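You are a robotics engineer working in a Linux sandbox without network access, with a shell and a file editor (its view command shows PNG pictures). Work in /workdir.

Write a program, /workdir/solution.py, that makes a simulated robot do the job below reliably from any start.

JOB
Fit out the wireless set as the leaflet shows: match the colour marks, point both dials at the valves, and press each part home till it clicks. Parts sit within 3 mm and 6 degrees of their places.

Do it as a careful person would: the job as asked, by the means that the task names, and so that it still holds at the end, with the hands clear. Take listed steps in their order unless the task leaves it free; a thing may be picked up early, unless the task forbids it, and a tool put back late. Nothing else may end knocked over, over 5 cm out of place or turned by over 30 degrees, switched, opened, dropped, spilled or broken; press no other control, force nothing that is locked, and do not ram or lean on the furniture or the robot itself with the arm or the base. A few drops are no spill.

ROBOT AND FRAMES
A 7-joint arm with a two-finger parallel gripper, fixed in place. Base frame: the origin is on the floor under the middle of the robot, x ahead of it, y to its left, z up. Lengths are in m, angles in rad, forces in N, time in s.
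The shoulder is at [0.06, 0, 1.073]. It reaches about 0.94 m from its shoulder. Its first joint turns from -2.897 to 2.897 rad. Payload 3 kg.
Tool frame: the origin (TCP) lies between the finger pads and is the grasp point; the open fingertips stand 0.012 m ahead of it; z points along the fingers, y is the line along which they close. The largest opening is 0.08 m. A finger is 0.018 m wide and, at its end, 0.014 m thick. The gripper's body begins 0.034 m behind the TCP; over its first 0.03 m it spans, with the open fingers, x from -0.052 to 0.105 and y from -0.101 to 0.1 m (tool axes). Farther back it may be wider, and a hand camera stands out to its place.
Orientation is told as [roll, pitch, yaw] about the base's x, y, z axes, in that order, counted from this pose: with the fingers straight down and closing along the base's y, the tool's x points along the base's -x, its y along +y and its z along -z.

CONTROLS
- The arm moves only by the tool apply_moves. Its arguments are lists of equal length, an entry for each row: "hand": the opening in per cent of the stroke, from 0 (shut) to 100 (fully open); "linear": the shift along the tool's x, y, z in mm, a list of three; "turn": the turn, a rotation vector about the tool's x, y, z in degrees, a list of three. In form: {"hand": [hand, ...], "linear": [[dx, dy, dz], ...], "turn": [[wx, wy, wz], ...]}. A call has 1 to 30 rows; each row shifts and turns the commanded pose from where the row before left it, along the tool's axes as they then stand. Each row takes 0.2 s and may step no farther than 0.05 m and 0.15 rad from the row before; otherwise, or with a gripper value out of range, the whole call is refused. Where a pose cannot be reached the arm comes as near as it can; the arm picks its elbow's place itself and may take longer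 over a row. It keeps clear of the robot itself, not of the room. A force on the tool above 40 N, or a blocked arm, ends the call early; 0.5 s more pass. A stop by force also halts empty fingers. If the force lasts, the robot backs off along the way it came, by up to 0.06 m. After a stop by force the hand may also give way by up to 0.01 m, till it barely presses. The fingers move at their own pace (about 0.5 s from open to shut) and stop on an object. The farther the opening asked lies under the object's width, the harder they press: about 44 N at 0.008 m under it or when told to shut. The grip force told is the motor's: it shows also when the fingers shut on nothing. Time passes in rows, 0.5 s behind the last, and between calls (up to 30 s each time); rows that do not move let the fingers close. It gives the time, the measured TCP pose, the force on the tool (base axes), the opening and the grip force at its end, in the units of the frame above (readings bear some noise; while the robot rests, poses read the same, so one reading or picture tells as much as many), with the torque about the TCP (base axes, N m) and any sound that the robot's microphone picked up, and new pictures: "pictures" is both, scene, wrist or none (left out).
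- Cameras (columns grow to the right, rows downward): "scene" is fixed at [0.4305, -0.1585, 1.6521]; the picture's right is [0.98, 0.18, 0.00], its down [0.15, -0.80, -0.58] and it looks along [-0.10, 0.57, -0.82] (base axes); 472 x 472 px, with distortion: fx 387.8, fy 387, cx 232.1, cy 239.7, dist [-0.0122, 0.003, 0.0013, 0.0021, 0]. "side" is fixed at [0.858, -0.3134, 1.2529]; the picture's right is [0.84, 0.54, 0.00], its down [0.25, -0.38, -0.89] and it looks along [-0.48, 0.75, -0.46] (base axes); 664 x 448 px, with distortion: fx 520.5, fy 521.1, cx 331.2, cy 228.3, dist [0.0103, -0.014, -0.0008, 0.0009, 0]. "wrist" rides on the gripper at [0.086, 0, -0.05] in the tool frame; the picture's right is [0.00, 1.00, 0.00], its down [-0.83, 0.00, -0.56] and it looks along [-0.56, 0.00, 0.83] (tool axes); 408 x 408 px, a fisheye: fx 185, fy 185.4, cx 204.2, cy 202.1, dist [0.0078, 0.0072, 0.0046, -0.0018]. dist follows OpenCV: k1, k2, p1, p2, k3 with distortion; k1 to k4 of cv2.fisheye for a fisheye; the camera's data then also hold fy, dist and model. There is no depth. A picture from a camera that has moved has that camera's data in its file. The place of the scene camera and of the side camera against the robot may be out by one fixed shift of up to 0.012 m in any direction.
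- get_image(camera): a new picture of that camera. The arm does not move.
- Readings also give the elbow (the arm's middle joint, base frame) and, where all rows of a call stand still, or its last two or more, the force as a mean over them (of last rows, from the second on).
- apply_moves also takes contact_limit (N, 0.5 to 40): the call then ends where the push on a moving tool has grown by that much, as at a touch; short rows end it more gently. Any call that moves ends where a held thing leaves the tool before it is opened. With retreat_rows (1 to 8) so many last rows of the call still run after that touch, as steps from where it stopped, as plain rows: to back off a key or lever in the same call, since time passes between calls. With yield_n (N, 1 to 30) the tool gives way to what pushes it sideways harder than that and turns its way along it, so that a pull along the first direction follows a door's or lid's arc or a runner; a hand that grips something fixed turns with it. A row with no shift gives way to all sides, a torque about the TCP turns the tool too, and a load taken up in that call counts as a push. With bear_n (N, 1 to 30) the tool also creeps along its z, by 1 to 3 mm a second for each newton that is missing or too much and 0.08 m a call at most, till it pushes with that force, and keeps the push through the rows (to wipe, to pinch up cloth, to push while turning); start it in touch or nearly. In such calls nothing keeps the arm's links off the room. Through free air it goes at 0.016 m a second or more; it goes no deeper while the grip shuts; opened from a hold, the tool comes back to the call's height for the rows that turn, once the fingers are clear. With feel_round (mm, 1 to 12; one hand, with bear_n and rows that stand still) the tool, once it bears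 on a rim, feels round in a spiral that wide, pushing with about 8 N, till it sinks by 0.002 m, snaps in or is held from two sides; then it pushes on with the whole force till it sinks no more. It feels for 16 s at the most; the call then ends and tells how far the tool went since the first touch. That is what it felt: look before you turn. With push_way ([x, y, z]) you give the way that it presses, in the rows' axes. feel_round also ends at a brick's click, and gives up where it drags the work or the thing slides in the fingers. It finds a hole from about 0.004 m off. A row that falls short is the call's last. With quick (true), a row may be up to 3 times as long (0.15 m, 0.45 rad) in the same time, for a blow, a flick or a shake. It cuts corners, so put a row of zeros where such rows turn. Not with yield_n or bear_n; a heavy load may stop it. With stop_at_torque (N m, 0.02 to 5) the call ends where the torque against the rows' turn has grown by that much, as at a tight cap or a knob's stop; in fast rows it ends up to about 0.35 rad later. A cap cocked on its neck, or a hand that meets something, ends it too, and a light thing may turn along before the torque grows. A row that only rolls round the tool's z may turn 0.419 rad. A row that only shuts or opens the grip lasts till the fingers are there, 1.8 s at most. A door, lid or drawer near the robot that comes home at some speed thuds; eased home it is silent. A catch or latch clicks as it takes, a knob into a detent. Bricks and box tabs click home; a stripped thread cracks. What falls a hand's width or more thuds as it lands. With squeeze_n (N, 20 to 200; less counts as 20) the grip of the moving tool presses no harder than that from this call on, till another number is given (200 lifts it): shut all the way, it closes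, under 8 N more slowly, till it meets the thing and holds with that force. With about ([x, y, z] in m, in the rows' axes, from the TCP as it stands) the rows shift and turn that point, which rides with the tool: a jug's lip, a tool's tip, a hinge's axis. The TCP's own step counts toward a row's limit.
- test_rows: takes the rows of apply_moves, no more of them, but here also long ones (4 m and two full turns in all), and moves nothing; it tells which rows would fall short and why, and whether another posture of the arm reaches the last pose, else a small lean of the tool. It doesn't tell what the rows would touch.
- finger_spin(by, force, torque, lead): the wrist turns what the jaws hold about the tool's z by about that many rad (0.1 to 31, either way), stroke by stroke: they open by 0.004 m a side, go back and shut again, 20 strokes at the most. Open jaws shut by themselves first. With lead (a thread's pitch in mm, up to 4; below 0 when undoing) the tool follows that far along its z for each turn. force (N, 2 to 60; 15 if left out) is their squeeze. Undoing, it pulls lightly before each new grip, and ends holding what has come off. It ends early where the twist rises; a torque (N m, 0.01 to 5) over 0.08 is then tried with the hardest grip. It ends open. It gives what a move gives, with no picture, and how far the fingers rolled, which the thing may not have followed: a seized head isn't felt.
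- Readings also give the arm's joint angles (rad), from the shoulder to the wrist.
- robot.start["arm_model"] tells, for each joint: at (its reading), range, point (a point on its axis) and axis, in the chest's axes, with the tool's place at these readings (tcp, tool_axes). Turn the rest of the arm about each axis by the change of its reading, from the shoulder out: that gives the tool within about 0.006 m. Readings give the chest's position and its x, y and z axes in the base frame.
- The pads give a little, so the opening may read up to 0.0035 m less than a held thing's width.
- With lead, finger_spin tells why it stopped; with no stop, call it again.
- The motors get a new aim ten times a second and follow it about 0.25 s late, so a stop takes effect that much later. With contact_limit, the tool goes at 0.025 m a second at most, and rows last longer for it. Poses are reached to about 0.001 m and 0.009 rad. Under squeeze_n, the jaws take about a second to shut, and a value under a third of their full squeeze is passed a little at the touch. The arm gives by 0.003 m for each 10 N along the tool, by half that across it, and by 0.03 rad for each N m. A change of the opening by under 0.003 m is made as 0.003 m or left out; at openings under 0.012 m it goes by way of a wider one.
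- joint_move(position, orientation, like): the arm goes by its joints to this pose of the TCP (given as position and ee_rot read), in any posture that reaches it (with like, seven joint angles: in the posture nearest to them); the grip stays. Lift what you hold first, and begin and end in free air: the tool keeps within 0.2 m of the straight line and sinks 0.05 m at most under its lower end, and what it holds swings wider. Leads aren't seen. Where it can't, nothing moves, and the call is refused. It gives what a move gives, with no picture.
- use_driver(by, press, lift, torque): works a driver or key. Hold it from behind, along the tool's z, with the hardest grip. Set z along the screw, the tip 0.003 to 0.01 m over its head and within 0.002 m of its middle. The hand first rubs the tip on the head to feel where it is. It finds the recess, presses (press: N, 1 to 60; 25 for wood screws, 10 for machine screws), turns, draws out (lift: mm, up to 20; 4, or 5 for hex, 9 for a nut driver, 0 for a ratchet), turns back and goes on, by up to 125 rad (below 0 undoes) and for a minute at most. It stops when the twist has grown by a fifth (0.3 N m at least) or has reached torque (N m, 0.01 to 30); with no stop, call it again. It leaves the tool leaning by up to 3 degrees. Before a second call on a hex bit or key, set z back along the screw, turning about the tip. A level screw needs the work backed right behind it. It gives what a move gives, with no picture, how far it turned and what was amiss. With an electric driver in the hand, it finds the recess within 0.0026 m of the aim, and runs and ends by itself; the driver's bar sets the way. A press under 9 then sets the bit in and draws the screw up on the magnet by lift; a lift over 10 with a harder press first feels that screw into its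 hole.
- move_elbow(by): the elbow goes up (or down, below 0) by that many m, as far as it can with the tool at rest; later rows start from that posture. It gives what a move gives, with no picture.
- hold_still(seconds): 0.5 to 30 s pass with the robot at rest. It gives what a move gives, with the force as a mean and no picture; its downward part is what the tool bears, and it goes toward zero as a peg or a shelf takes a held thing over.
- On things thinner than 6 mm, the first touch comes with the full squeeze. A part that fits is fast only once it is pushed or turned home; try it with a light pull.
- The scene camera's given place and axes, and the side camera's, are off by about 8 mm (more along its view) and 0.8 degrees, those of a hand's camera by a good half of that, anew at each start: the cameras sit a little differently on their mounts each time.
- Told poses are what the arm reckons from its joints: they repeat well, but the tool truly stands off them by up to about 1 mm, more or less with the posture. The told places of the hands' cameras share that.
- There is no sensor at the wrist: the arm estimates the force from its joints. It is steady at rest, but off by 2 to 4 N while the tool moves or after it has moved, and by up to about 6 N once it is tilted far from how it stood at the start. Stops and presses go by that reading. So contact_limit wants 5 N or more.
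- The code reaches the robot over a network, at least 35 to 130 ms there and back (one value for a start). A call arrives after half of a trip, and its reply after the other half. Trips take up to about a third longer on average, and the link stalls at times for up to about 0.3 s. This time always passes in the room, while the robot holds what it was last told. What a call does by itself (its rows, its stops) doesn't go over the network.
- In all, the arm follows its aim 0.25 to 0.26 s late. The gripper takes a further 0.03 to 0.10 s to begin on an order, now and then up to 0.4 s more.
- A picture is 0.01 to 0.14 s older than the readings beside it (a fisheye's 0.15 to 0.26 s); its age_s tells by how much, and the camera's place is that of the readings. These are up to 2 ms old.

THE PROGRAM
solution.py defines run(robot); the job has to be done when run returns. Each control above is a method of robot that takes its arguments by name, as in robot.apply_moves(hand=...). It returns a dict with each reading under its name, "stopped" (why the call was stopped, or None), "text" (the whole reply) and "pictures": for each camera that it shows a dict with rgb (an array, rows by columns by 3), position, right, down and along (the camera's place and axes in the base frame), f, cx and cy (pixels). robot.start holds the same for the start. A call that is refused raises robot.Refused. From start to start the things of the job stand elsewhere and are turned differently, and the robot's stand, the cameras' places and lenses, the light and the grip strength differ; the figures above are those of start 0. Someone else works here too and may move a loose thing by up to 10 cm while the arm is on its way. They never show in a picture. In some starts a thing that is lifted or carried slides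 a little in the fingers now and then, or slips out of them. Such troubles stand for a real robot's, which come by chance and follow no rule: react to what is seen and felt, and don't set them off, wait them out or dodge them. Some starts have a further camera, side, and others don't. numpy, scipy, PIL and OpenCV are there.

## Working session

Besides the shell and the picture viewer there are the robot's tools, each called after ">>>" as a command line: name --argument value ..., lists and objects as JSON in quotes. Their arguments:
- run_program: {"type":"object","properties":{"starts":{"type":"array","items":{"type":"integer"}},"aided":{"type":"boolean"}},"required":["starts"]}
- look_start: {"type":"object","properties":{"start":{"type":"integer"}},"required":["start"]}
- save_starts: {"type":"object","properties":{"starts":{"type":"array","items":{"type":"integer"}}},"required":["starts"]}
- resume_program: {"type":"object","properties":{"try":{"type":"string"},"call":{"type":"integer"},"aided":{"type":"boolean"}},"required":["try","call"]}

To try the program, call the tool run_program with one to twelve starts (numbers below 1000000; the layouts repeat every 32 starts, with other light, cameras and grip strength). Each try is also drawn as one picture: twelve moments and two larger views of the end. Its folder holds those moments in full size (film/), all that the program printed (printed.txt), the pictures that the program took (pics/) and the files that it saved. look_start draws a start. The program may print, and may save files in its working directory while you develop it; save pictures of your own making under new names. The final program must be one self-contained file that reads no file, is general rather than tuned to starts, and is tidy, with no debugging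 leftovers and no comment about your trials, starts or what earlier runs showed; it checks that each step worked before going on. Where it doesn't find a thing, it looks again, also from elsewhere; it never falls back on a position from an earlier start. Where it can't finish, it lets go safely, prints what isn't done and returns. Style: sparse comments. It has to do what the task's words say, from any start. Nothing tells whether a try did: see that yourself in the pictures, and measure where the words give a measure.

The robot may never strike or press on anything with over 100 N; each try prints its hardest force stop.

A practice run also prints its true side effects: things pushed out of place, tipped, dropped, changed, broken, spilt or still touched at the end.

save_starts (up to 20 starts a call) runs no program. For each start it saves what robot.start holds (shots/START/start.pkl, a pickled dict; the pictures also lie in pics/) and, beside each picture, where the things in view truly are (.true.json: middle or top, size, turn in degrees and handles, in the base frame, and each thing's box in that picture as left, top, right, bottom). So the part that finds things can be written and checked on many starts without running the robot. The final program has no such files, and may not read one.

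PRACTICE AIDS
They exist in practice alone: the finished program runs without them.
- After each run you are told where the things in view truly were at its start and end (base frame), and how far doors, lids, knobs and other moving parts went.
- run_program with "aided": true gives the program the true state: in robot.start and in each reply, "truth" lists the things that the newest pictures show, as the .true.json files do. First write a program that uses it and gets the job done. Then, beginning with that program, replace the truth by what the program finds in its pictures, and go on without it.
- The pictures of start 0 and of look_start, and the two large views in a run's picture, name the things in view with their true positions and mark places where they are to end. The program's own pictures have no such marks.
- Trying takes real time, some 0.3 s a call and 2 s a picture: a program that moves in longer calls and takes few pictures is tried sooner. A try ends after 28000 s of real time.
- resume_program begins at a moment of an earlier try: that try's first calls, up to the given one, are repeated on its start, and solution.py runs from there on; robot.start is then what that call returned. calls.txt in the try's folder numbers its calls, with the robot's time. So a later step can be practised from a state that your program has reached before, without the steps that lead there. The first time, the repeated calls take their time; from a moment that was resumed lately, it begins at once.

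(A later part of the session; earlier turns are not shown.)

```bash
cd /workdir; ls -la . src; wc -l src/*; cat src/a_base.py src/b_shape.py src/c_model.py
```

```text
.:
total 7144
drwxr-xr-x  9 agent agent    4096 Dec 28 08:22 .
drwxr-xr-x 22 root  root     4096 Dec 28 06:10 ..
drwxr-xr-x  2 agent agent    4096 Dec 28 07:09 __pycache__
-rw-r--r--  1 agent agent    1628 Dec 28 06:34 ba.py
-rw-r--r--  1 agent agent     299 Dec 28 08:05 both.sh
-rw-r--r--  1 agent agent     176 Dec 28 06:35 cal4.npy
-rw-r--r--  1 agent agent    2699 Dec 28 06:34 cam0.py
-rw-r--r--  1 agent agent    1115 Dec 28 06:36 dev.py
-rw-r--r--  1 agent agent    3883 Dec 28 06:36 fitset.py
-rw-r--r--  1 agent agent 7145284 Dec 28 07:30 hand.pkl
-rw-r--r--  1 agent agent    1006 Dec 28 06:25 mont.py
-rw-r--r--  1 agent agent     278 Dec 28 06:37 mount4.pkl
drwxr-xr-x  2 agent agent    4096 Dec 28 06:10 pics
drwxr-xr-x 30 agent agent    4096 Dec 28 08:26 runs
-rw-r--r--  1 agent agent    5306 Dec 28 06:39 sets.pkl
drwxr-xr-x 34 agent agent    4096 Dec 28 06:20 shots
-rw-r--r--  1 agent agent    1339 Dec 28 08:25 solution.py
drwxr-xr-x  2 agent agent    4096 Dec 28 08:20 src
drwxr-xr-x  3 agent agent    4096 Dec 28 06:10 start0
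-rw-r--r--  1 agent agent    2362 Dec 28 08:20 sv.py
-rw-r--r--  1 agent agent     769 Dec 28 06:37 t1.py
-rw-r--r--  1 agent agent     413 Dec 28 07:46 t10.py
-rw-r--r--  1 agent agent    2347 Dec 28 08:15 t11.py
-rw-r--r--  1 agent agent    1732 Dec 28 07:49 t12.py
-rw-r--r--  1 agent agent     836 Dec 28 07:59 t13.py
-rw-r--r--  1 agent agent    1195 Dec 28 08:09 t14.py
-rw-r--r--  1 agent agent    1537 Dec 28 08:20 t15.py
-rw-r--r--  1 agent agent    1168 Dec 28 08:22 t16.py
-rw-r--r--  1 agent agent     967 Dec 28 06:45 t2.py
-rw-r--r--  1 agent agent    3607 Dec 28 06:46 t3.py
-rw-r--r--  1 agent agent     790 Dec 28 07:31 t4.py
-rw-r--r--  1 agent agent    1091 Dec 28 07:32 t5.py
-rw-r--r--  1 agent agent     452 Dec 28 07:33 t6.py
-rw-r--r--  1 agent agent    1926 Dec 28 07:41 t7.py
-rw-r--r--  1 agent agent     553 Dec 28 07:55 t8.py
-rw-r--r--  1 agent agent     215 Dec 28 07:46 t9.py
-rw-r--r--  1 agent agent     284 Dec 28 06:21 tr.py
drwxr-xr-x  2 agent agent    4096 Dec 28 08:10 v
-rw-r--r--  1 agent agent    1691 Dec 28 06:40 xa.py
-rw-r--r--  1 agent agent    2692 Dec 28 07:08 xb.py
-rw-r--r--  1 agent agent    3669 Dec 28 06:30 xl.py

src:
total 76
drwxr-xr-x 2 agent agent  4096 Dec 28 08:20 .
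drwxr-xr-x 9 agent agent  4096 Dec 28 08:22 ..
-rw-r--r-- 1 agent agent  2122 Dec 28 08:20 a_base.py
-rw-r--r-- 1 agent agent  7678 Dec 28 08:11 b_shape.py
-rw-r--r-- 1 agent agent  6910 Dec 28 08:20 c_model.py
-rw-r--r-- 1 agent agent 11938 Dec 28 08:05 d_view.py
-rw-r--r-- 1 agent agent 18017 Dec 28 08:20 e_find.py
-rw-r--r-- 1 agent agent  5036 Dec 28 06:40 f_arm.py
-rw-r--r-- 1 agent agent  7662 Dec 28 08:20 g_plan.py
   75 src/a_base.py
  148 src/b_shape.py
  139 src/c_model.py
  240 src/d_view.py
  335 src/e_find.py
  111 src/f_arm.py
  157 src/g_plan.py
 1205 total
"""Fits out the wireless set: knobs, dials, links and detector, coils, valves."""
import os
from collections import namedtuple
from functools import lru_cache
from itertools import product

os.environ.setdefault("OPENBLAS_NUM_THREADS", "1")

import cv2
import numpy as np
from scipy import ndimage
from scipy.optimize import least_squares
from scipy.spatial.transform import Rotation

cv2.setNumThreads(1)

MM = 0.001
DEG = np.pi / 180
EX, EY, EZ = np.eye(3)
DOWN = np.diag([-1.0, 1.0, -1.0])
SIGHTS = np.array([[np.sqrt(1 - z * z) * np.cos(2.4 * i), np.sqrt(1 - z * z) * np.sin(2.4 * i), z]
                   for i, z in enumerate(np.linspace(-1, 1, 120))])


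# ---------------------------------------------------------------- geometry

def unit(v):
    v = np.asarray(v, float)
    return v / (np.linalg.norm(v, axis=-1, keepdims=True) + 1e-12)


def rot(vector):
    return Rotation.from_rotvec(vector).as_matrix()


def rotvec(matrix):
    return Rotation.from_matrix(matrix).as_rotvec()


def angle(a, b):
    return np.arccos(np.clip(unit(a) @ unit(b), -1, 1))


def turn_onto(a, b):
    return rot(unit(np.cross(a, b)) * angle(a, b))


def lean(yaw, tilt=0, roll=0):
    """Tool axes; the hand leans towards yaw (away, for a negative tilt), its camera lies opposite."""
    return rot(EZ * yaw * DEG) @ rot(EY * tilt * DEG) @ rot(EX * roll * DEG) @ DOWN


class Pose:
    def __init__(self, p=(0, 0, 0), R=np.eye(3)):
        self.p, self.R = np.array(p, float), np.array(R, float)

    def __call__(self, points):
        return np.asarray(points) @ self.R.T + self.p

    def __matmul__(self, other):
        return Pose(self(other.p), self.R @ other.R)

    def inv(self):
        return Pose(-self.R.T @ self.p, self.R.T)

    def shifted(self, by):
        return Pose(self.p + by, self.R)

    def turned(self, by, about=None):
        about = self.p if about is None else about
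        return Pose(about + by @ (self.p - about), by @ self.R)

    def towards(self, other, share):
        turn = rot(share * rotvec(other.R @ self.R.T))
        return Pose(self.p + share * (other.p - self.p), turn @ self.R)


# ---------------------------------------------------------------- solid models

class Shape:
    """Boxes and turned surfaces, given in mm, each with a material."""

    def __init__(self, step=2.0):
        self.step = step * MM
        self.boxes, self.cones, self.circles, self.lines = [], [], [], []

    def box(self, material, centre, size, edges=True):
        centre, half = np.array(centre) * MM, np.array(size) * MM / 2
        self.boxes.append((centre, half, MATERIAL[material]))
        for axis in range(3 if edges else 0):
            a, b = np.eye(3)[[(axis + 1) % 3, (axis + 2) % 3]] * half
            reach = np.eye(3)[axis] * half
            for corner in (a + b, a - b, b - a, -a - b):
                if min(size) > 0.5 or corner[2] > 0:
                    self.lines.append((centre + corner - reach, centre + corner + reach))
        return self

    def turned(self, centre, profile, axis=2):
        """profile: (radius, height, material up to the next point), anticlockwise."""
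        frame = Pose(np.array(centre) * MM, np.roll(np.eye(3), 2 - axis, axis=1))
        points = np.array([row[:2] for row in profile], float) * MM
        steps = unit(np.diff(points, axis=0))
        normals = steps[:, ::-1] * [1, -1]
        for i, row in enumerate(profile[:-1]):
            self.cones.append((frame, *points[i], *points[i + 1], MATERIAL[row[2]]))
        for i, (radius, height) in enumerate(points):
            before, after = max(i - 1, 0), min(i, len(steps) - 1)
            marked = (before == after or steps[before] @ steps[after] < 0.7
                      or profile[before][2] != profile[after][2])
            if radius > 0:
                self.circles.append((frame, radius, height, marked, normals[[before, after]]))
        return self

    def cast(self, origin, rays):
        """Depth and material (-1 for none) along each ray."""
        depth, material = np.full(len(rays), np.inf), np.full(len(rays), -1)

        def keep(t, valid, kind):
            nearer = valid & (t > 0) & (t < depth)
            depth[nearer], material[nearer] = t[nearer], kind

        with np.errstate(all="ignore"):
            inverse = 1 / rays
            for centre, half, kind in self.boxes:
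                mid, spread = (centre - origin) * inverse, np.abs(half * inverse)
                enter = (mid - spread).max(1)
                keep(enter, enter <= (mid + spread).min(1), kind)
            last = None
            for frame, r0, h0, r1, h1, kind in self.cones:
                if frame is not last:
                    last = frame
                    ox, oy, oz = ((origin - frame.p) @ frame.R).T
                    dx, dy, dz = (rays @ frame.R).T
                    dd, od, oo = dx * dx + dy * dy, ox * dx + oy * dy, ox * ox + oy * oy
                if abs(h1 - h0) < 1e-6:
                    t = (h0 - oz) / dz
                    square = dd * t * t + 2 * od * t + oo
                    keep(t, (square - r0 * r0) * (square - r1 * r1) <= 0, kind)
                    continue
                slope = (r1 - r0) / (h1 - h0)
                radius, growth = r0 + slope * (oz - h0), slope * dz
                a, b = dd - growth * growth, od - radius * growth
                root = np.sqrt(b * b - a * (oo - radius * radius))
                for t in ((-b - root) / a, (-b + root) / a):
                    height = oz + t * dz
                    keep(t, (height - h0) * (height - h1) <= 0, kind)
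        return depth, material

    def shares(self, length, least=1):
        count = max(least, int(length / self.step))
        return (np.arange(count)[:, None] + 0.5) / count

    def outline(self, eye):
        """Points and tangents of all edges and silhouettes as seen from eye."""
        lines, points, tangents = list(self.lines), [], []
        for frame, r0, h0, r1, h1, _ in self.cones:
            e = frame.inv()(eye)
            if abs(h1 - h0) < 1e-6:
                continue
            cosine = (r0 + (r1 - r0) / (h1 - h0) * (e[2] - h0)) / (np.hypot(*e[:2]) + 1e-9)
            for side in (-1, 1) if abs(cosine) < 1 else ():
                at = np.arctan2(e[1], e[0]) + side * np.arccos(cosine)
                out = np.array([np.cos(at), np.sin(at), 0])
                lines.append((frame(r0 * out + h0 * EZ), frame(r1 * out + h1 * EZ)))
        for a, b in lines:
            points.append(a + self.shares(np.linalg.norm(b - a)) * (b - a))
            tangents.append(np.broadcast_to(unit(b - a), points[-1].shape))
        for frame, radius, height, marked, normals in self.circles:
            at = 2 * np.pi * self.shares(2 * np.pi * radius, 8)
            out = np.cos(at) * EX + np.sin(at) * EY
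            if not marked:
                sight = frame.inv()(eye) - radius * out - height * EZ
                facing = np.c_[(sight * out).sum(1), sight[:, 2]] @ normals.T
                out = out[facing.prod(1) < 0]
            points.append(frame(radius * out + height * EZ))
            tangents.append(out[:, [1, 0, 2]] * [-1, 1, 0] @ frame.R.T)
        return np.vstack(points), np.vstack(tangents)

    def edges(self, eye, gap):
        """The outline that eye sees: points, tangents, normals and the materials on both sides."""
        points, tangents = self.outline(eye)
        rays, distance = unit(points - eye), np.linalg.norm(points - eye, axis=1)
        good = (self.cast(eye, rays)[0] > distance - 0.8 * MM) & (np.abs((rays * tangents).sum(1)) < 0.95)
        across = unit(np.cross(rays, tangents))[good]
        sides = [self.cast(eye, unit(rays[good] + side * across))[1] for side in (-gap, gap)]
        return points[good], tangents[good], across, np.array(sides).T

    @lru_cache(None)
    def skin(self, step):
        """Evenly spread surface points with their normals, materials and areas."""
        patches = []

        def spread(length):
            count = max(1, round(length / (step * MM)))
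            return (np.arange(count) + 0.5) / count

        for centre, half, kind in self.boxes:
            for normal in np.vstack([np.eye(3), -np.eye(3)]):
                a, b = (np.roll(np.abs(normal), k) * 2 * half for k in (1, 2))
                u, v = np.meshgrid(spread(a.sum()) - 0.5, spread(b.sum()) - 0.5)
                points = centre + normal * half + u.reshape(-1, 1) * a + v.reshape(-1, 1) * b
                patches.append((points, normal, kind, a.sum() * b.sum()))
        for frame, r0, h0, r1, h1, kind in self.cones:
            length = np.hypot(r1 - r0, h1 - h0)
            shares = spread(length)
            for share in shares:
                radius, height = r0 + share * (r1 - r0), h0 + share * (h1 - h0)
                at = 2 * np.pi * (spread(2 * np.pi * radius)[:, None] + share)
                out = np.cos(at) * EX + np.sin(at) * EY
                normals = unit(out * (h1 - h0) - EZ * (r1 - r0)) @ frame.R.T
                patches.append((frame(radius * out + height * EZ), normals, kind,
                                2 * np.pi * radius * length / len(shares)))
        table = np.vstack([np.c_[p, np.broadcast_to(n, p.shape), np.tile((k, a / len(p)), (len(p), 1))]
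                           for p, n, k, a in patches])
        return table[:, :3], table[:, 3:6], table[:, 6].astype(int), table[:, 7]

    @lru_cache(None)
    def exposure(self, step):
        """The area that each skin point shows towards each of the SIGHTS."""
        points, normals, _, areas = self.skin(step)
        rays = np.repeat(-SIGHTS, len(points), axis=0)
        depth = self.cast(np.tile(points, (len(SIGHTS), 1)) - rays, rays)[0]
        return (depth > 1 - 0.3 * MM).reshape(len(SIGHTS), -1) * np.maximum(SIGHTS @ normals.T, 0) * areas


# Log brightness, redness and blueness of each material against the table: mean and spread.
COLOURS = dict(
    table=(0.0, 0.08, 0.0, 0.012, 0.0, 0.012), shadow=(-0.35, 0.25, 0.0, 0.02, 0.0, 0.018),
    wood=(-0.05, 0.25, 0.28, 0.04, -0.33, 0.05), black=(-1.25, 0.4, 0.06, 0.05, 0.0, 0.045),
    white=(0.45, 0.25, 0.025, 0.03, 0.01, 0.025), cream=(0.2, 0.35, 0.085, 0.03, -0.13, 0.04),
    brass=(-0.45, 0.4, 0.19, 0.08, -0.36, 0.15), red=(-0.7, 0.35, 1.0, 0.17, -0.06, 0.07),
    yellow=(-0.15, 0.4, 0.18, 0.06, -0.82, 0.15), green=(-0.55, 0.35, -0.52, 0.14, -0.51, 0.09),
    blue=(-0.7, 0.4, -0.15, 0.15, 0.45, 0.15), orange=(-0.4, 0.4, 0.52, 0.08, -0.55, 0.13),
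    brown=(-1.2, 0.4, 0.28, 0.09, -0.1, 0.1), silver=(-0.15, 0.35, 0.09, 0.08, -0.04, 0.08),
    blue_glass=(-1.25, 0.35, 0.02, 0.12, 0.33, 0.17), glass=(-0.65, 0.45, 0.06, 0.08, -0.06, 0.1),
    orange_glass=(-1.1, 0.3, 0.65, 0.18, -0.27, 0.14), hole=(-1.5, 0.4, 0.25, 0.12, -0.3, 0.15))
MATERIAL = {name: i for i, name in enumerate(COLOURS)}
MEAN, SPREAD = np.array(list(COLOURS.values())).reshape(-1, 3, 2).transpose(2, 0, 1)
TINT = np.exp(MEAN @ [[1, 1, 1], [2 / 3, -1 / 3, -1 / 3], [-1 / 3, -1 / 3, 2 / 3]])

# Places on the set, in mm from the middle of its underside: x to the right, y to the back.
DECK, BLOCK_TOP = 40.5, 54.3
SHAFT_ROW, SOCKET_ROW, VALVE_ROW = -67.4, 4.6, 70.8
KNOB_SHAFTS, DIAL_SHAFTS = (-50, 0, 50), (-118, 118)
SOCKETS = (("red", -122), ("yellow", -68), ("green", -14), ("brass", 38),
           ("white", 84), ("white", 128))
HOLDERS = (("white", -124), ("blue", -62), ("white", 0), ("orange", 62), ("white", 124))


def set_shape():
    shape = Shape(3).box("black", (0, 0, DECK - 2), (318, 208.5, 4))
    for colour, x in SOCKETS:
        shape.box(colour, (x, SOCKET_ROW, DECK), (34, 53, 0.2))
        shape.box("brown", (x, SOCKET_ROW, (DECK + BLOCK_TOP) / 2), (17.6, 37.4, BLOCK_TOP - DECK))
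        for y in (-9.5, 9.5):
            shape.turned((x, SOCKET_ROW + y, BLOCK_TOP + 0.1),
                         [(4.4, 0, "brass"), (1.9, 0, "hole"), (0, 0, "hole")])
    for colour, x in HOLDERS:
        shape.turned((x, VALVE_ROW, DECK + 0.1),
                     [(26, 0, colour), (18, 0, "hole"), (18, 8.3, "silver"), (14.3, 8.3, "hole"),
                      (14.3, 0, colour), (0, 0, colour)])
    for x in KNOB_SHAFTS + DIAL_SHAFTS:
        shape.turned((x, SHAFT_ROW, DECK),
                     [(5.6, 2, "silver"), (2.7, 2, "brass"), (2.7, 12, "brass"), (0, 12, "brass")])
    return shape


SET = set_shape()
PLINTH = Shape().box("brown", (0, 0, 18), (330, 221, 36))


def with_pins(shape):
    for y in (-9.5, 9.5):
        shape.turned((0, y, 0), [(0, -12, "brass"), (1.2, -12, "brass"), (2, -10, "brass"),
                                 (2, 0, "brass")])
    return shape


def coil_shape(colour, radius):
    shape = with_pins(Shape().box("black", (0, 0, 6.5), (16, 32, 13)))
    return shape.turned((0, 0, 12 + radius),
                        [(11.5, -8, "wood"), (13.3, -8, colour), (radius, -8, colour),
                         (radius, 8, colour), (13.3, 8, "wood"), (11.5, 8, "hole"),
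                         (11.5, -8, "hole")], axis=0)


def detector_shape():
    shape = with_pins(Shape().box("black", (0, 0, 6.5), (16, 34, 13)))
    return shape.turned((0, 0, 21.4), [(0, -17, "brass"), (8.7, -17, "brass"), (8.7, -11, "brass"),
                                       (7.5, -11, "glass"), (7.5, 11, "brass"), (8.7, 11, "brass"),
                                       (8.7, 17, "brass"), (0, 17, "brass")], axis=1)


def round_shape(material, profile):
    return Shape().turned((0, 0, 0), [(radius, height, material) for radius, height in profile])


def valve_shape(band, glass):
    bulb = ((13.2, 27), (13.7, 34), (16.5, 42), (19, 50), (20, 58), (19.8, 65), (16, 71), (11, 76),
            (3, 81), (0, 87))
    return Shape().turned((0, 0, 0), [(0, 0, "brown"), (13.1, 0, "brown"), (13.1, 17, "brown"),
                                      (14, 17, band), (14, 24.5, "brown")]
                          + [(radius, height, glass) for radius, height in bulb])


COILS, VALVES = dict(red=21, yellow=23, green=25), ("silver", "blue", "orange")
SHAPES = dict(
    knob=round_shape("cream", [(0, 0), (12.3, 0), (12.3, 4), (10.7, 5), (10.7, 18), (7, 21.5), (0, 21.5)]),
    dial=round_shape("black", [(0, 0), (26.7, 0), (26.7, 2.4), (16, 6), (16, 22.3), (14, 24.5), (0, 24.5)]
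                     ).box("white", (0, 7, 24.5), (2.5, 14, 0.2)),
    link=with_pins(Shape().box("white", (0, 0, 12), (16, 34, 24))),
    detector=detector_shape(),
    **{colour: coil_shape(colour, radius) for colour, radius in COILS.items()},
    silver=valve_shape("white", "silver"), blue=valve_shape("blue", "blue_glass"),
    orange=valve_shape("orange", "orange_glass"))

# A way to rest: the part's axes and the height of its middle (None: on anything level).
Rest = namedtuple("Rest", "R height")
# How a kind is told: its chief materials, their middle, their blob's size, its ways to rest.
Kind = namedtuple("Kind", "looks middle blob rests")


def describe(looks, middle, blob, lying=None):
    rests = [Rest(np.eye(3), None if lying else middle * MM)]
    for side in (-1, 1) if lying else ():
        rests.append(Rest(rot(EY * side * lying[0] * DEG), lying[1] * MM))
    return Kind(looks, EZ * middle * MM, blob, rests)


KINDS = dict(
    green=describe(["green"], 37, 13, (90, 8)), yellow=describe(["yellow"], 35, 12, (90, 8)),
    red=describe(["red"], 33, 11, (90, 8)), dial=describe(["black"], 12, 13),
    blue=describe(["blue_glass"], 57, 11, (84, 19.4)),
    orange=describe(["orange_glass"], 57, 11, (84, 19.4)),
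    silver=describe(["silver"], 57, 11, (84, 19.4)), knob=describe(["cream"], 12, 7),
    link=describe(["white"], 12, 8, (90, 8)),
    detector=describe(["brass", "black", "glass"], 14, 9, (90, 8.3)))


def seats(row, z, *places):
    return [(kind, Pose(np.array([x, row, z]) * MM)) for kind, x in places]


# The leaflet's steps: the parts of each, with their seats in the set's frame.
STEPS = (seats(SHAFT_ROW, DECK + 2.5, *(("knob", x) for x in KNOB_SHAFTS)),
         seats(SHAFT_ROW, DECK + 2.5, *(("dial", x) for x in DIAL_SHAFTS)),
         seats(SOCKET_ROW, BLOCK_TOP, ("link", 128), ("link", 84), ("detector", 38)),
         seats(SOCKET_ROW, BLOCK_TOP, *SOCKETS[2::-1]),
         seats(VALVE_ROW, DECK, *((colour.replace("white", "silver"), x) for colour, x in HOLDERS)))


def finger_shape(opening, shape=None):
    shape, inner = shape or Shape(), opening / MM / 2
    for side in (-1, 1):
        shape.box("black", (0, side * (inner + 7.3), 2.5), (18, 14.6, 19))
        shape.box("white", (0, side * (inner + 14), -11), (20, 14, 10))
        shape.box("white", (0, side * (inner + 20), -25), (23, 14, 20))
    return shape


def palm_shape():
    return Shape().box("white", (0, 0, -47), (39, 204, 26)).box("white", (0, 0, -86), (52, 206, 52))
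```

```bash
cd /workdir; cat src/d_view.py src/f_arm.py
```

```text
# ---------------------------------------------------------------- pictures

class View:
    """A picture with its camera; mount is the correction to the camera's told place."""

    def __init__(self, picture, mount=None, tool=None, opening=0.08):
        self.data, self.rgb = picture, picture["rgb"]
        u, _, v = np.linalg.svd(np.array([picture[k] for k in ("right", "down", "along")]).T)
        self.told = Pose(picture["position"], u @ v)
        self.mount = Pose() if mount is None else mount
        self.tool, self.hand = tool, finger_shape(opening, palm_shape())
        self.fisheye = picture["model"] == "fisheye"
        self.focal = np.array([picture["f"], picture["fy"]])
        self.middle = np.array([picture["cx"], picture["cy"]])
        self.image = self.rgb.astype(np.float32) / 150

    @property
    def pose(self):
        return self.told @ self.mount

    def bend(self, theta):
        k, square = self.data["dist"], theta * theta
        return 1 + square * (k[0] + square * (k[1] + square * (k[2] + square * k[3])))

    def project(self, points):
        pose = self.pose
        local = (points - pose.p) @ pose.R
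        flat, z = local[..., :2], local[..., 2:]
        if self.fisheye:
            radius = np.hypot(flat[..., :1], flat[..., 1:]) + 1e-12
            theta = np.minimum(np.arctan2(radius, z), 1.5)
            return flat * (theta * self.bend(theta) / radius) * self.focal + self.middle
        flat = flat / np.maximum(z, 1e-3)
        square = np.minimum((flat * flat).sum(-1, keepdims=True), 2)
        k = self.data["dist"]
        return flat * (1 + square * (k[0] + square * k[1])) * self.focal + self.middle

    def pixels(self, points):
        """Rows and columns of the pixels that show the points."""
        u, v = np.moveaxis((self.project(points) + 0.5).astype(int), -1, 0)
        return np.clip(v, 0, self.rgb.shape[0] - 1), np.clip(u, 0, self.rgb.shape[1] - 1)

    def rays(self, pixels):
        flat = (pixels - self.middle) / self.focal
        radius = theta = np.linalg.norm(flat, axis=-1, keepdims=True) + 1e-12
        if not self.fisheye:
            return unit(np.concatenate([flat, np.ones_like(radius)], -1)) @ self.pose.R.T
        for _ in range(5):
            theta = radius / self.bend(np.minimum(theta, 1.5))
        return np.concatenate([flat / radius * np.sin(theta), np.cos(theta)], -1) @ self.pose.R.T

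    def sees(self, points):
        pixels, size = self.project(points), np.array(self.rgb.shape[1::-1])
        inside = ((pixels > 3) & (pixels < size - 4)).all(1)
        if self.fisheye:
            inside &= np.linalg.norm(pixels - self.middle, axis=1) < size[0] / 2 - 2
        return inside & ~self.hidden(points, self.hand, self.tool) if self.tool else inside

    def hidden(self, points, shape, pose, slack=0.8 * MM):
        eye = pose.inv()(self.pose.p)
        sight = pose.inv()(points) - eye
        return shape.cast(eye, unit(sight))[0] < np.linalg.norm(sight, axis=1) - slack


def sample(image, pixels):
    """Bilinear look-up at an array of pixels with two leading axes."""
    return cv2.remap(image, pixels.astype(np.float32), None, cv2.INTER_LINEAR,
                     borderMode=cv2.BORDER_REPLICATE)


class Edges:
    """The visible edges of a shape in one view, matched to the picture along their normals."""

    def __init__(self, view, shape, pose, others=()):
        edges = shape.edges(pose.inv()(view.pose.p), 0.9 / view.focal[0])
        world = pose(edges[0])
        good = view.sees(world)
        for other, at in others:
            good &= ~view.hidden(world, other, at, 2 * MM)
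        self.view = view
        self.points, self.tangents, self.across, sides = (a[good] for a in edges)
        self.distinct = sides[:, 0] != sides[:, 1]
        self.outward = self.across * np.diff((sides < 0) * 1.0)
        self.change = np.diff(TINT[np.maximum(sides, 0)], axis=1)[:, 0]
        self.plain = np.linalg.norm(self.change, axis=1) < 0.45

    def match(self, pose, reach):
        """Finds the nearest fitting edge within reach pixels; sets found and weight."""
        view, world = self.view, pose(self.points)
        at = view.project(world)
        along = unit(view.project(world + self.tangents @ pose.R.T * 1e-4) - at)
        normal = along[:, ::-1] * [1, -1]
        sideways = view.project(world + self.across @ pose.R.T * 1e-4) - at
        self.normal = normal = normal * np.sign((normal * sideways).sum(1, keepdims=True))
        self.found, self.weight = at, np.zeros(len(at))
        if not len(at):
            return
        offsets = np.arange(-reach - 1, reach + 1.01, 0.25)
        line = at[:, None] + offsets[None, :, None] * normal[:, None]
        profile = sum(sample(view.image, line + s * along[:, None]) for s in (-0.7, 0, 0.7)) / 3
        slope = (profile[:, 6:] - profile[:, :-6]) / 1.5
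        strength = np.where(self.plain[:, None], np.linalg.norm(slope, axis=2),
                            np.einsum("nkc,nc->nk", slope, unit(self.change)))
        offsets = offsets[4:-4]
        before, peak, after = strength[:, :-2], strength[:, 1:-1], strength[:, 2:]
        merit = np.where((peak >= before) & (peak > after), np.maximum(peak, 0), 0)
        best = (np.sqrt(merit) * np.exp(-0.5 * (offsets / (0.8 * reach)) ** 2)).argmax(1)
        rows = np.arange(len(at))
        before, peak, after, merit = (a[rows, best] for a in (before, peak, after, merit))
        fine = 0.125 * (after - before) / np.maximum(2 * peak - before - after, 1e-6)
        self.found = at + normal * (offsets[best] + np.clip(fine, -0.125, 0.125))[:, None]
        self.weight = np.clip((merit - 0.03) / 0.15, 0, 1) * np.where(self.plain, 0.3, 1)

    def errors(self, pose):
        """Pixel errors, world points and the errors' gradients by those points."""
        world = pose(self.points)
        moved = self.view.project(world + np.vstack([np.zeros(3), np.eye(3)])[:, None] * 1e-5)
        offsets = ((moved - self.found) * self.normal).sum(2)
        return offsets[0], world, (offsets[1:] - offsets[0]).T / 1e-5


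def stiffness(shift, turn, axes=np.eye(3)):
    """Weights of a pose prior, from its spreads in mm and degrees along the given axes."""
    weights = np.zeros((6, 6))
    weights[:3, :3] = axes @ np.diag(1 / (np.ones(3) * shift * MM) ** 2) @ axes.T
    weights[3:, 3:] = axes @ np.diag(1 / (np.ones(3) * turn * DEG) ** 2) @ axes.T
    return weights


FLAT = stiffness((30, 30, 0.05), (0.02, 0.02, 30))
UPRIGHT = stiffness(30, (0.02, 0.02, 30))
LOOSE = stiffness(30, 3)


def refine(shape, pose, views, prior, reaches=(4, 3, 2, 1.5), others=(), pivot=(0, 0, 0),
           with_mount=False, anchor=None):
    """Fits the pose to the edges in the views; returns it with the share of edges that agree.

    With with_mount, the views' common mount is fitted too."""
    anchor, mount, share = anchor or pose, views[0].mount, 0.0
    size = 12 if with_mount else 6
    weights = np.zeros((12, 12))
    weights[:6, :6], weights[6:, 6:] = prior, stiffness((5, 5, 12), 0.6)
    for reach in reaches:
        rows, errors, trust, clear = [], [], [], []
        for view in views:
            edges = Edges(view, shape, pose, others)
            edges.match(pose, reach)
            error, world, slope = edges.errors(pose)
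            eye = view.pose
            rows.append(np.c_[slope, np.cross(world - pose(pivot), slope),
                              -slope @ eye.R, -np.cross(world - eye.p, slope) @ eye.R])
            errors.append(error), trust.append(edges.weight), clear.append(edges.distinct)
        rows = np.vstack(rows)[:, :size]
        errors, trust, clear = (np.concatenate(a) for a in (errors, trust, clear))
        if clear.sum() < 8:
            return pose, 0.0
        off = np.r_[pose(pivot) - anchor(pivot), rotvec(pose.R @ anchor.R.T),
                    mount.p, rotvec(mount.R)][:size]
        step, hold = np.zeros(size), weights[:size, :size]
        for _ in range(6):
            w = trust / (1 + ((errors + rows @ step) / (0.3 * reach)) ** 2)
            step = -np.linalg.solve(rows.T @ (rows * w[:, None]) + hold,
                                    rows.T @ (w * errors) + hold @ off)
        pose = pose.turned(rot(step[3:6]), pose(pivot)).shifted(step[:3])
        if with_mount:
            better = mount @ Pose(step[6:9], rot(step[9:]))
            mount.p, mount.R = better.p, better.R
        share = np.mean(((np.abs(errors + rows @ step) < 0.8) & (trust > 0.1))[clear])
    return pose, share


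def plan_view(view, xs, ys, z):
    """The picture laid onto a level plane, with the mask of what it shows."""
    points = np.stack(np.broadcast_arrays(xs[None, :], ys[:, None], z), -1)
    seen = view.sees(points.reshape(-1, 3)).reshape(points.shape[:2])
    return sample(view.image, view.project(points)) * seen[..., None], seen


def find_set(view, table, near=None):
    """The set's pose by its pattern of colour marks, with the strength of the match."""
    cell, centre, span = 4 * MM, (0.2, 0.0), 1.1
    if near is not None:
        cell, centre, span = 2 * MM, near.p[:2], 0.26
    xs, ys = (np.arange(c - span, c + span, cell) for c in centre)
    plan = plan_view(view, xs, ys, table + DECK * MM)[0].astype(np.float32)
    ticks = np.arange(-round(0.2 / cell), round(0.2 / cell) + 1) * cell
    grid = np.stack(np.broadcast_arrays(ticks[None, :], ticks[:, None], -2.0), -1)
    material = SET.cast(2 * EZ, unit(grid.reshape(-1, 3)))[1].reshape(grid.shape[:2])
    pattern = TINT[np.maximum(material, 0)].astype(np.float32)

    def contrast(image):
        image = np.dstack([image.mean(2), 2 * (image[..., 0] - image[..., 1]),
                           2 * (image[..., 1] - image[..., 2])])
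        return cv2.GaussianBlur(image, (0, 0), 1) - cv2.GaussianBlur(image, (0, 0), 0.02 / cell)

    plan, pattern, best = contrast(plan), contrast(pattern), (-1.0, None)
    pattern *= ndimage.binary_dilation(material >= 0, iterations=2)[..., None]
    facing = 0 if near is None else rotvec(near.R)[2] / DEG
    for turn in np.arange(0, 360, 4.0) if near is None else facing + np.arange(-5, 5.1, 1):
        spin = cv2.getRotationMatrix2D((len(ticks) // 2,) * 2, -turn, 1)
        match = cv2.matchTemplate(plan, cv2.warpAffine(pattern, spin, pattern.shape[:2]),
                                  cv2.TM_CCORR)
        energy = cv2.boxFilter((plan * plan).sum(2), -1, (int(0.28 / cell),) * 2, normalize=False)
        half = len(ticks) // 2
        match /= np.sqrt((energy[half:-half, half:-half] + 20) * (pattern * pattern).sum())
        row, column = np.unravel_index(match.argmax(), match.shape)
        if match[row, column] > best[0]:
            where = (xs[column + half], ys[row + half], table)
            best = match[row, column], Pose(where, rot(EZ * turn * DEG))
    return best[1], best[0]


def calibrate(views, near):
    """Fits the camera's mount and the set's pose to views from several sides."""
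    found = []
    for view in views:
        pose, _ = find_set(view, near.p[2], near)
        pose, share = refine(SET, pose, [view], LOOSE, (9, 6, 4, 3, 2))
        if share > 0.5:
            found.append((view, view.pose.inv() @ pose))
    if len(found) < 3:
        return None
    corners = np.array([[x, y, DECK] for x in (-150, 150) for y in (-100, 100)]) * MM

    def unpack(x):
        return Pose(x[:3], rot(x[3:6])), near.turned(rot(EZ * x[9])).shifted(x[6:9])

    def errors(x):
        mount, pose = unpack(x)
        gaps = [(view.told @ mount @ seen)(corners) - pose(corners) for view, seen in found]
        return np.r_[np.ravel(gaps), 0.1 * x[:3]] / MM

    mount, pose = unpack(least_squares(errors, np.zeros(10), loss="soft_l1").x)
    views[0].mount.p, views[0].mount.R = mount.p, mount.R
    pose, share = refine(SET, pose, views, stiffness(30, (0.05, 0.05, 30)), (4, 3, 2, 1.5, 1.5),
                         with_mount=True)
    return pose if share > 0.5 else None


# ---------------------------------------------------------------- the arm

class Kinematics:
    def __init__(self, start):
        model = start["arm_model"]
        chest = Pose(start["chest position"], np.array(start["chest axes"]).T)
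        self.zero = np.array(model["at"])
        self.low, self.high = np.array(model["range"]).T
        self.points, self.axes = chest(model["point"]), unit(model["axis"] @ chest.R.T)
        self.tool = chest @ Pose(model["tcp"], np.array(model["tool_axes"]).T)
        self.shoulder = self.points[1]

    def forward(self, q):
        """Tool places and axes, joint places and axes, for an array of postures."""
        R, t = np.broadcast_to(np.eye(3), (len(q), 3, 3)), np.zeros((len(q), 3))
        points, axes = [], []
        for point, axis, turn in zip(self.points, self.axes, (q - self.zero).T[..., None, None]):
            points.append(R @ point + t), axes.append(R @ axis)
            cross = np.cross(np.eye(3), axis)
            R = R @ (np.eye(3) + np.sin(turn) * cross + (1 - np.cos(turn)) * (cross @ cross))
            t = points[-1] - R @ point
        return R @ self.tool.p + t, R @ self.tool.R, np.stack(points, 1), np.stack(axes, 1)

    def solve(self, poses, seeds=None):
        """Elbow-up postures for the poses and their room to the nearest limit (< 0: no way)."""
        p, R = np.array([a.p for a in poses]), np.array([a.R for a in poses])
        if seeds is None:
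            q = np.tile([0, 0.4, 0, 1.9, 0, 1.1, 0.0], (len(p), 1))
            wrist = p - 0.2 * R[:, :, 2] - self.shoulder
            q[:, 0] = np.arctan2(wrist[:, 1], wrist[:, 0])
            _, now, _, axes = self.forward(q)
            change = R @ now.transpose(0, 2, 1)
            twist = Rotation.from_matrix(change).as_quat()
            q[:, 6] = 2 * np.arctan2((twist[:, :3] * axes[:, 6]).sum(1), twist[:, 3])
        else:
            q = np.array(seeds, float)
        for step in range(24):
            at, now, points, axes = self.forward(q)
            error = np.c_[p - at, 0.3 * rotvec(R @ now.transpose(0, 2, 1))]
            J = np.concatenate([np.cross(axes, at[:, None] - points), 0.3 * axes], 2)
            back = J @ np.linalg.inv(J.transpose(0, 2, 1) @ J + 1e-4 * np.eye(6))
            wish = -0.5 * q * (np.arange(7) == 2) * (step < 18)
            error -= np.einsum("nj,nji->ni", wish, J)
            move = wish + np.einsum("nji,ni->nj", back, error)
            q += move / np.maximum(1, np.abs(move).max(1, keepdims=True) / 0.4)
            q[:, 3] = np.maximum(q[:, 3], 0.55)
        if seeds is None:
            middle = (self.low[6] + self.high[6]) / 2
            q[:, 6] = (q[:, 6] - middle + np.pi) % (2 * np.pi) + middle - np.pi
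        room = np.minimum(np.minimum(q - self.low, self.high - q).min(1), q[:, 3] - 0.55)
        return q, np.where(np.linalg.norm(error, axis=1) < MM, room, -1.0)


class Arm:
    def __init__(self, robot):
        self.robot, self.reading = robot, robot.start
        self.kinematics = Kinematics(robot.start)
        self.aim, self.opening = self.pose, 0.08
        self.mount = Pose()
        self.heard = ""

    @property
    def pose(self):
        turn = Rotation.from_euler("xyz", self.reading["ee_rot"]).as_matrix()
        return Pose(self.reading["position"], turn @ DOWN)

    @property
    def joints(self):
        return np.array(self.reading["joint angles"])

    @property
    def width(self):
        return self.reading["width"]

    @property
    def force(self):
        return np.array(self.reading["ft_force"])

    def follow(self, poses, step=0.04, rest=0, **options):
        """Goes through the poses in straight lines; returns why it stopped, if it did."""
        path = [self.aim]
        for goal in poses:
            last = path[-1]
            count = int(np.ceil(max(np.linalg.norm(goal.p - last.p) / step, 1e-3,
                                    np.linalg.norm(rotvec(goal.R @ last.R.T)) / 0.14)))
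            path += [last.towards(goal, (i + 1) / count) for i in range(count)]
        path += [path[-1]] * rest
        rows = [a.inv() @ b for a, b in zip(path, path[1:])]
        self.heard = ""
        for first in range(0, len(rows), 30):
            batch = rows[first:first + 30]
            self.reading = self.robot.apply_moves(
                hand=[float(self.opening / 0.08 * 100)] * len(batch),
                linear=[(row.p / MM).tolist() for row in batch],
                turn=[(rotvec(row.R) / DEG).tolist() for row in batch], **options)
            self.heard += self.reading["text"]
            self.aim = path[first + len(batch)]
            if self.reading["stopped"]:
                self.aim = self.pose
                return self.reading["stopped"]
        return None

    def grip(self, opening):
        self.opening = float(np.clip(opening, 0, 0.08))
        return self.follow([], rest=1)

    def look(self):
        picture = self.robot.get_image(camera="wrist")["pictures"]["wrist"]
        return View(picture, self.mount, self.pose, self.width)
```

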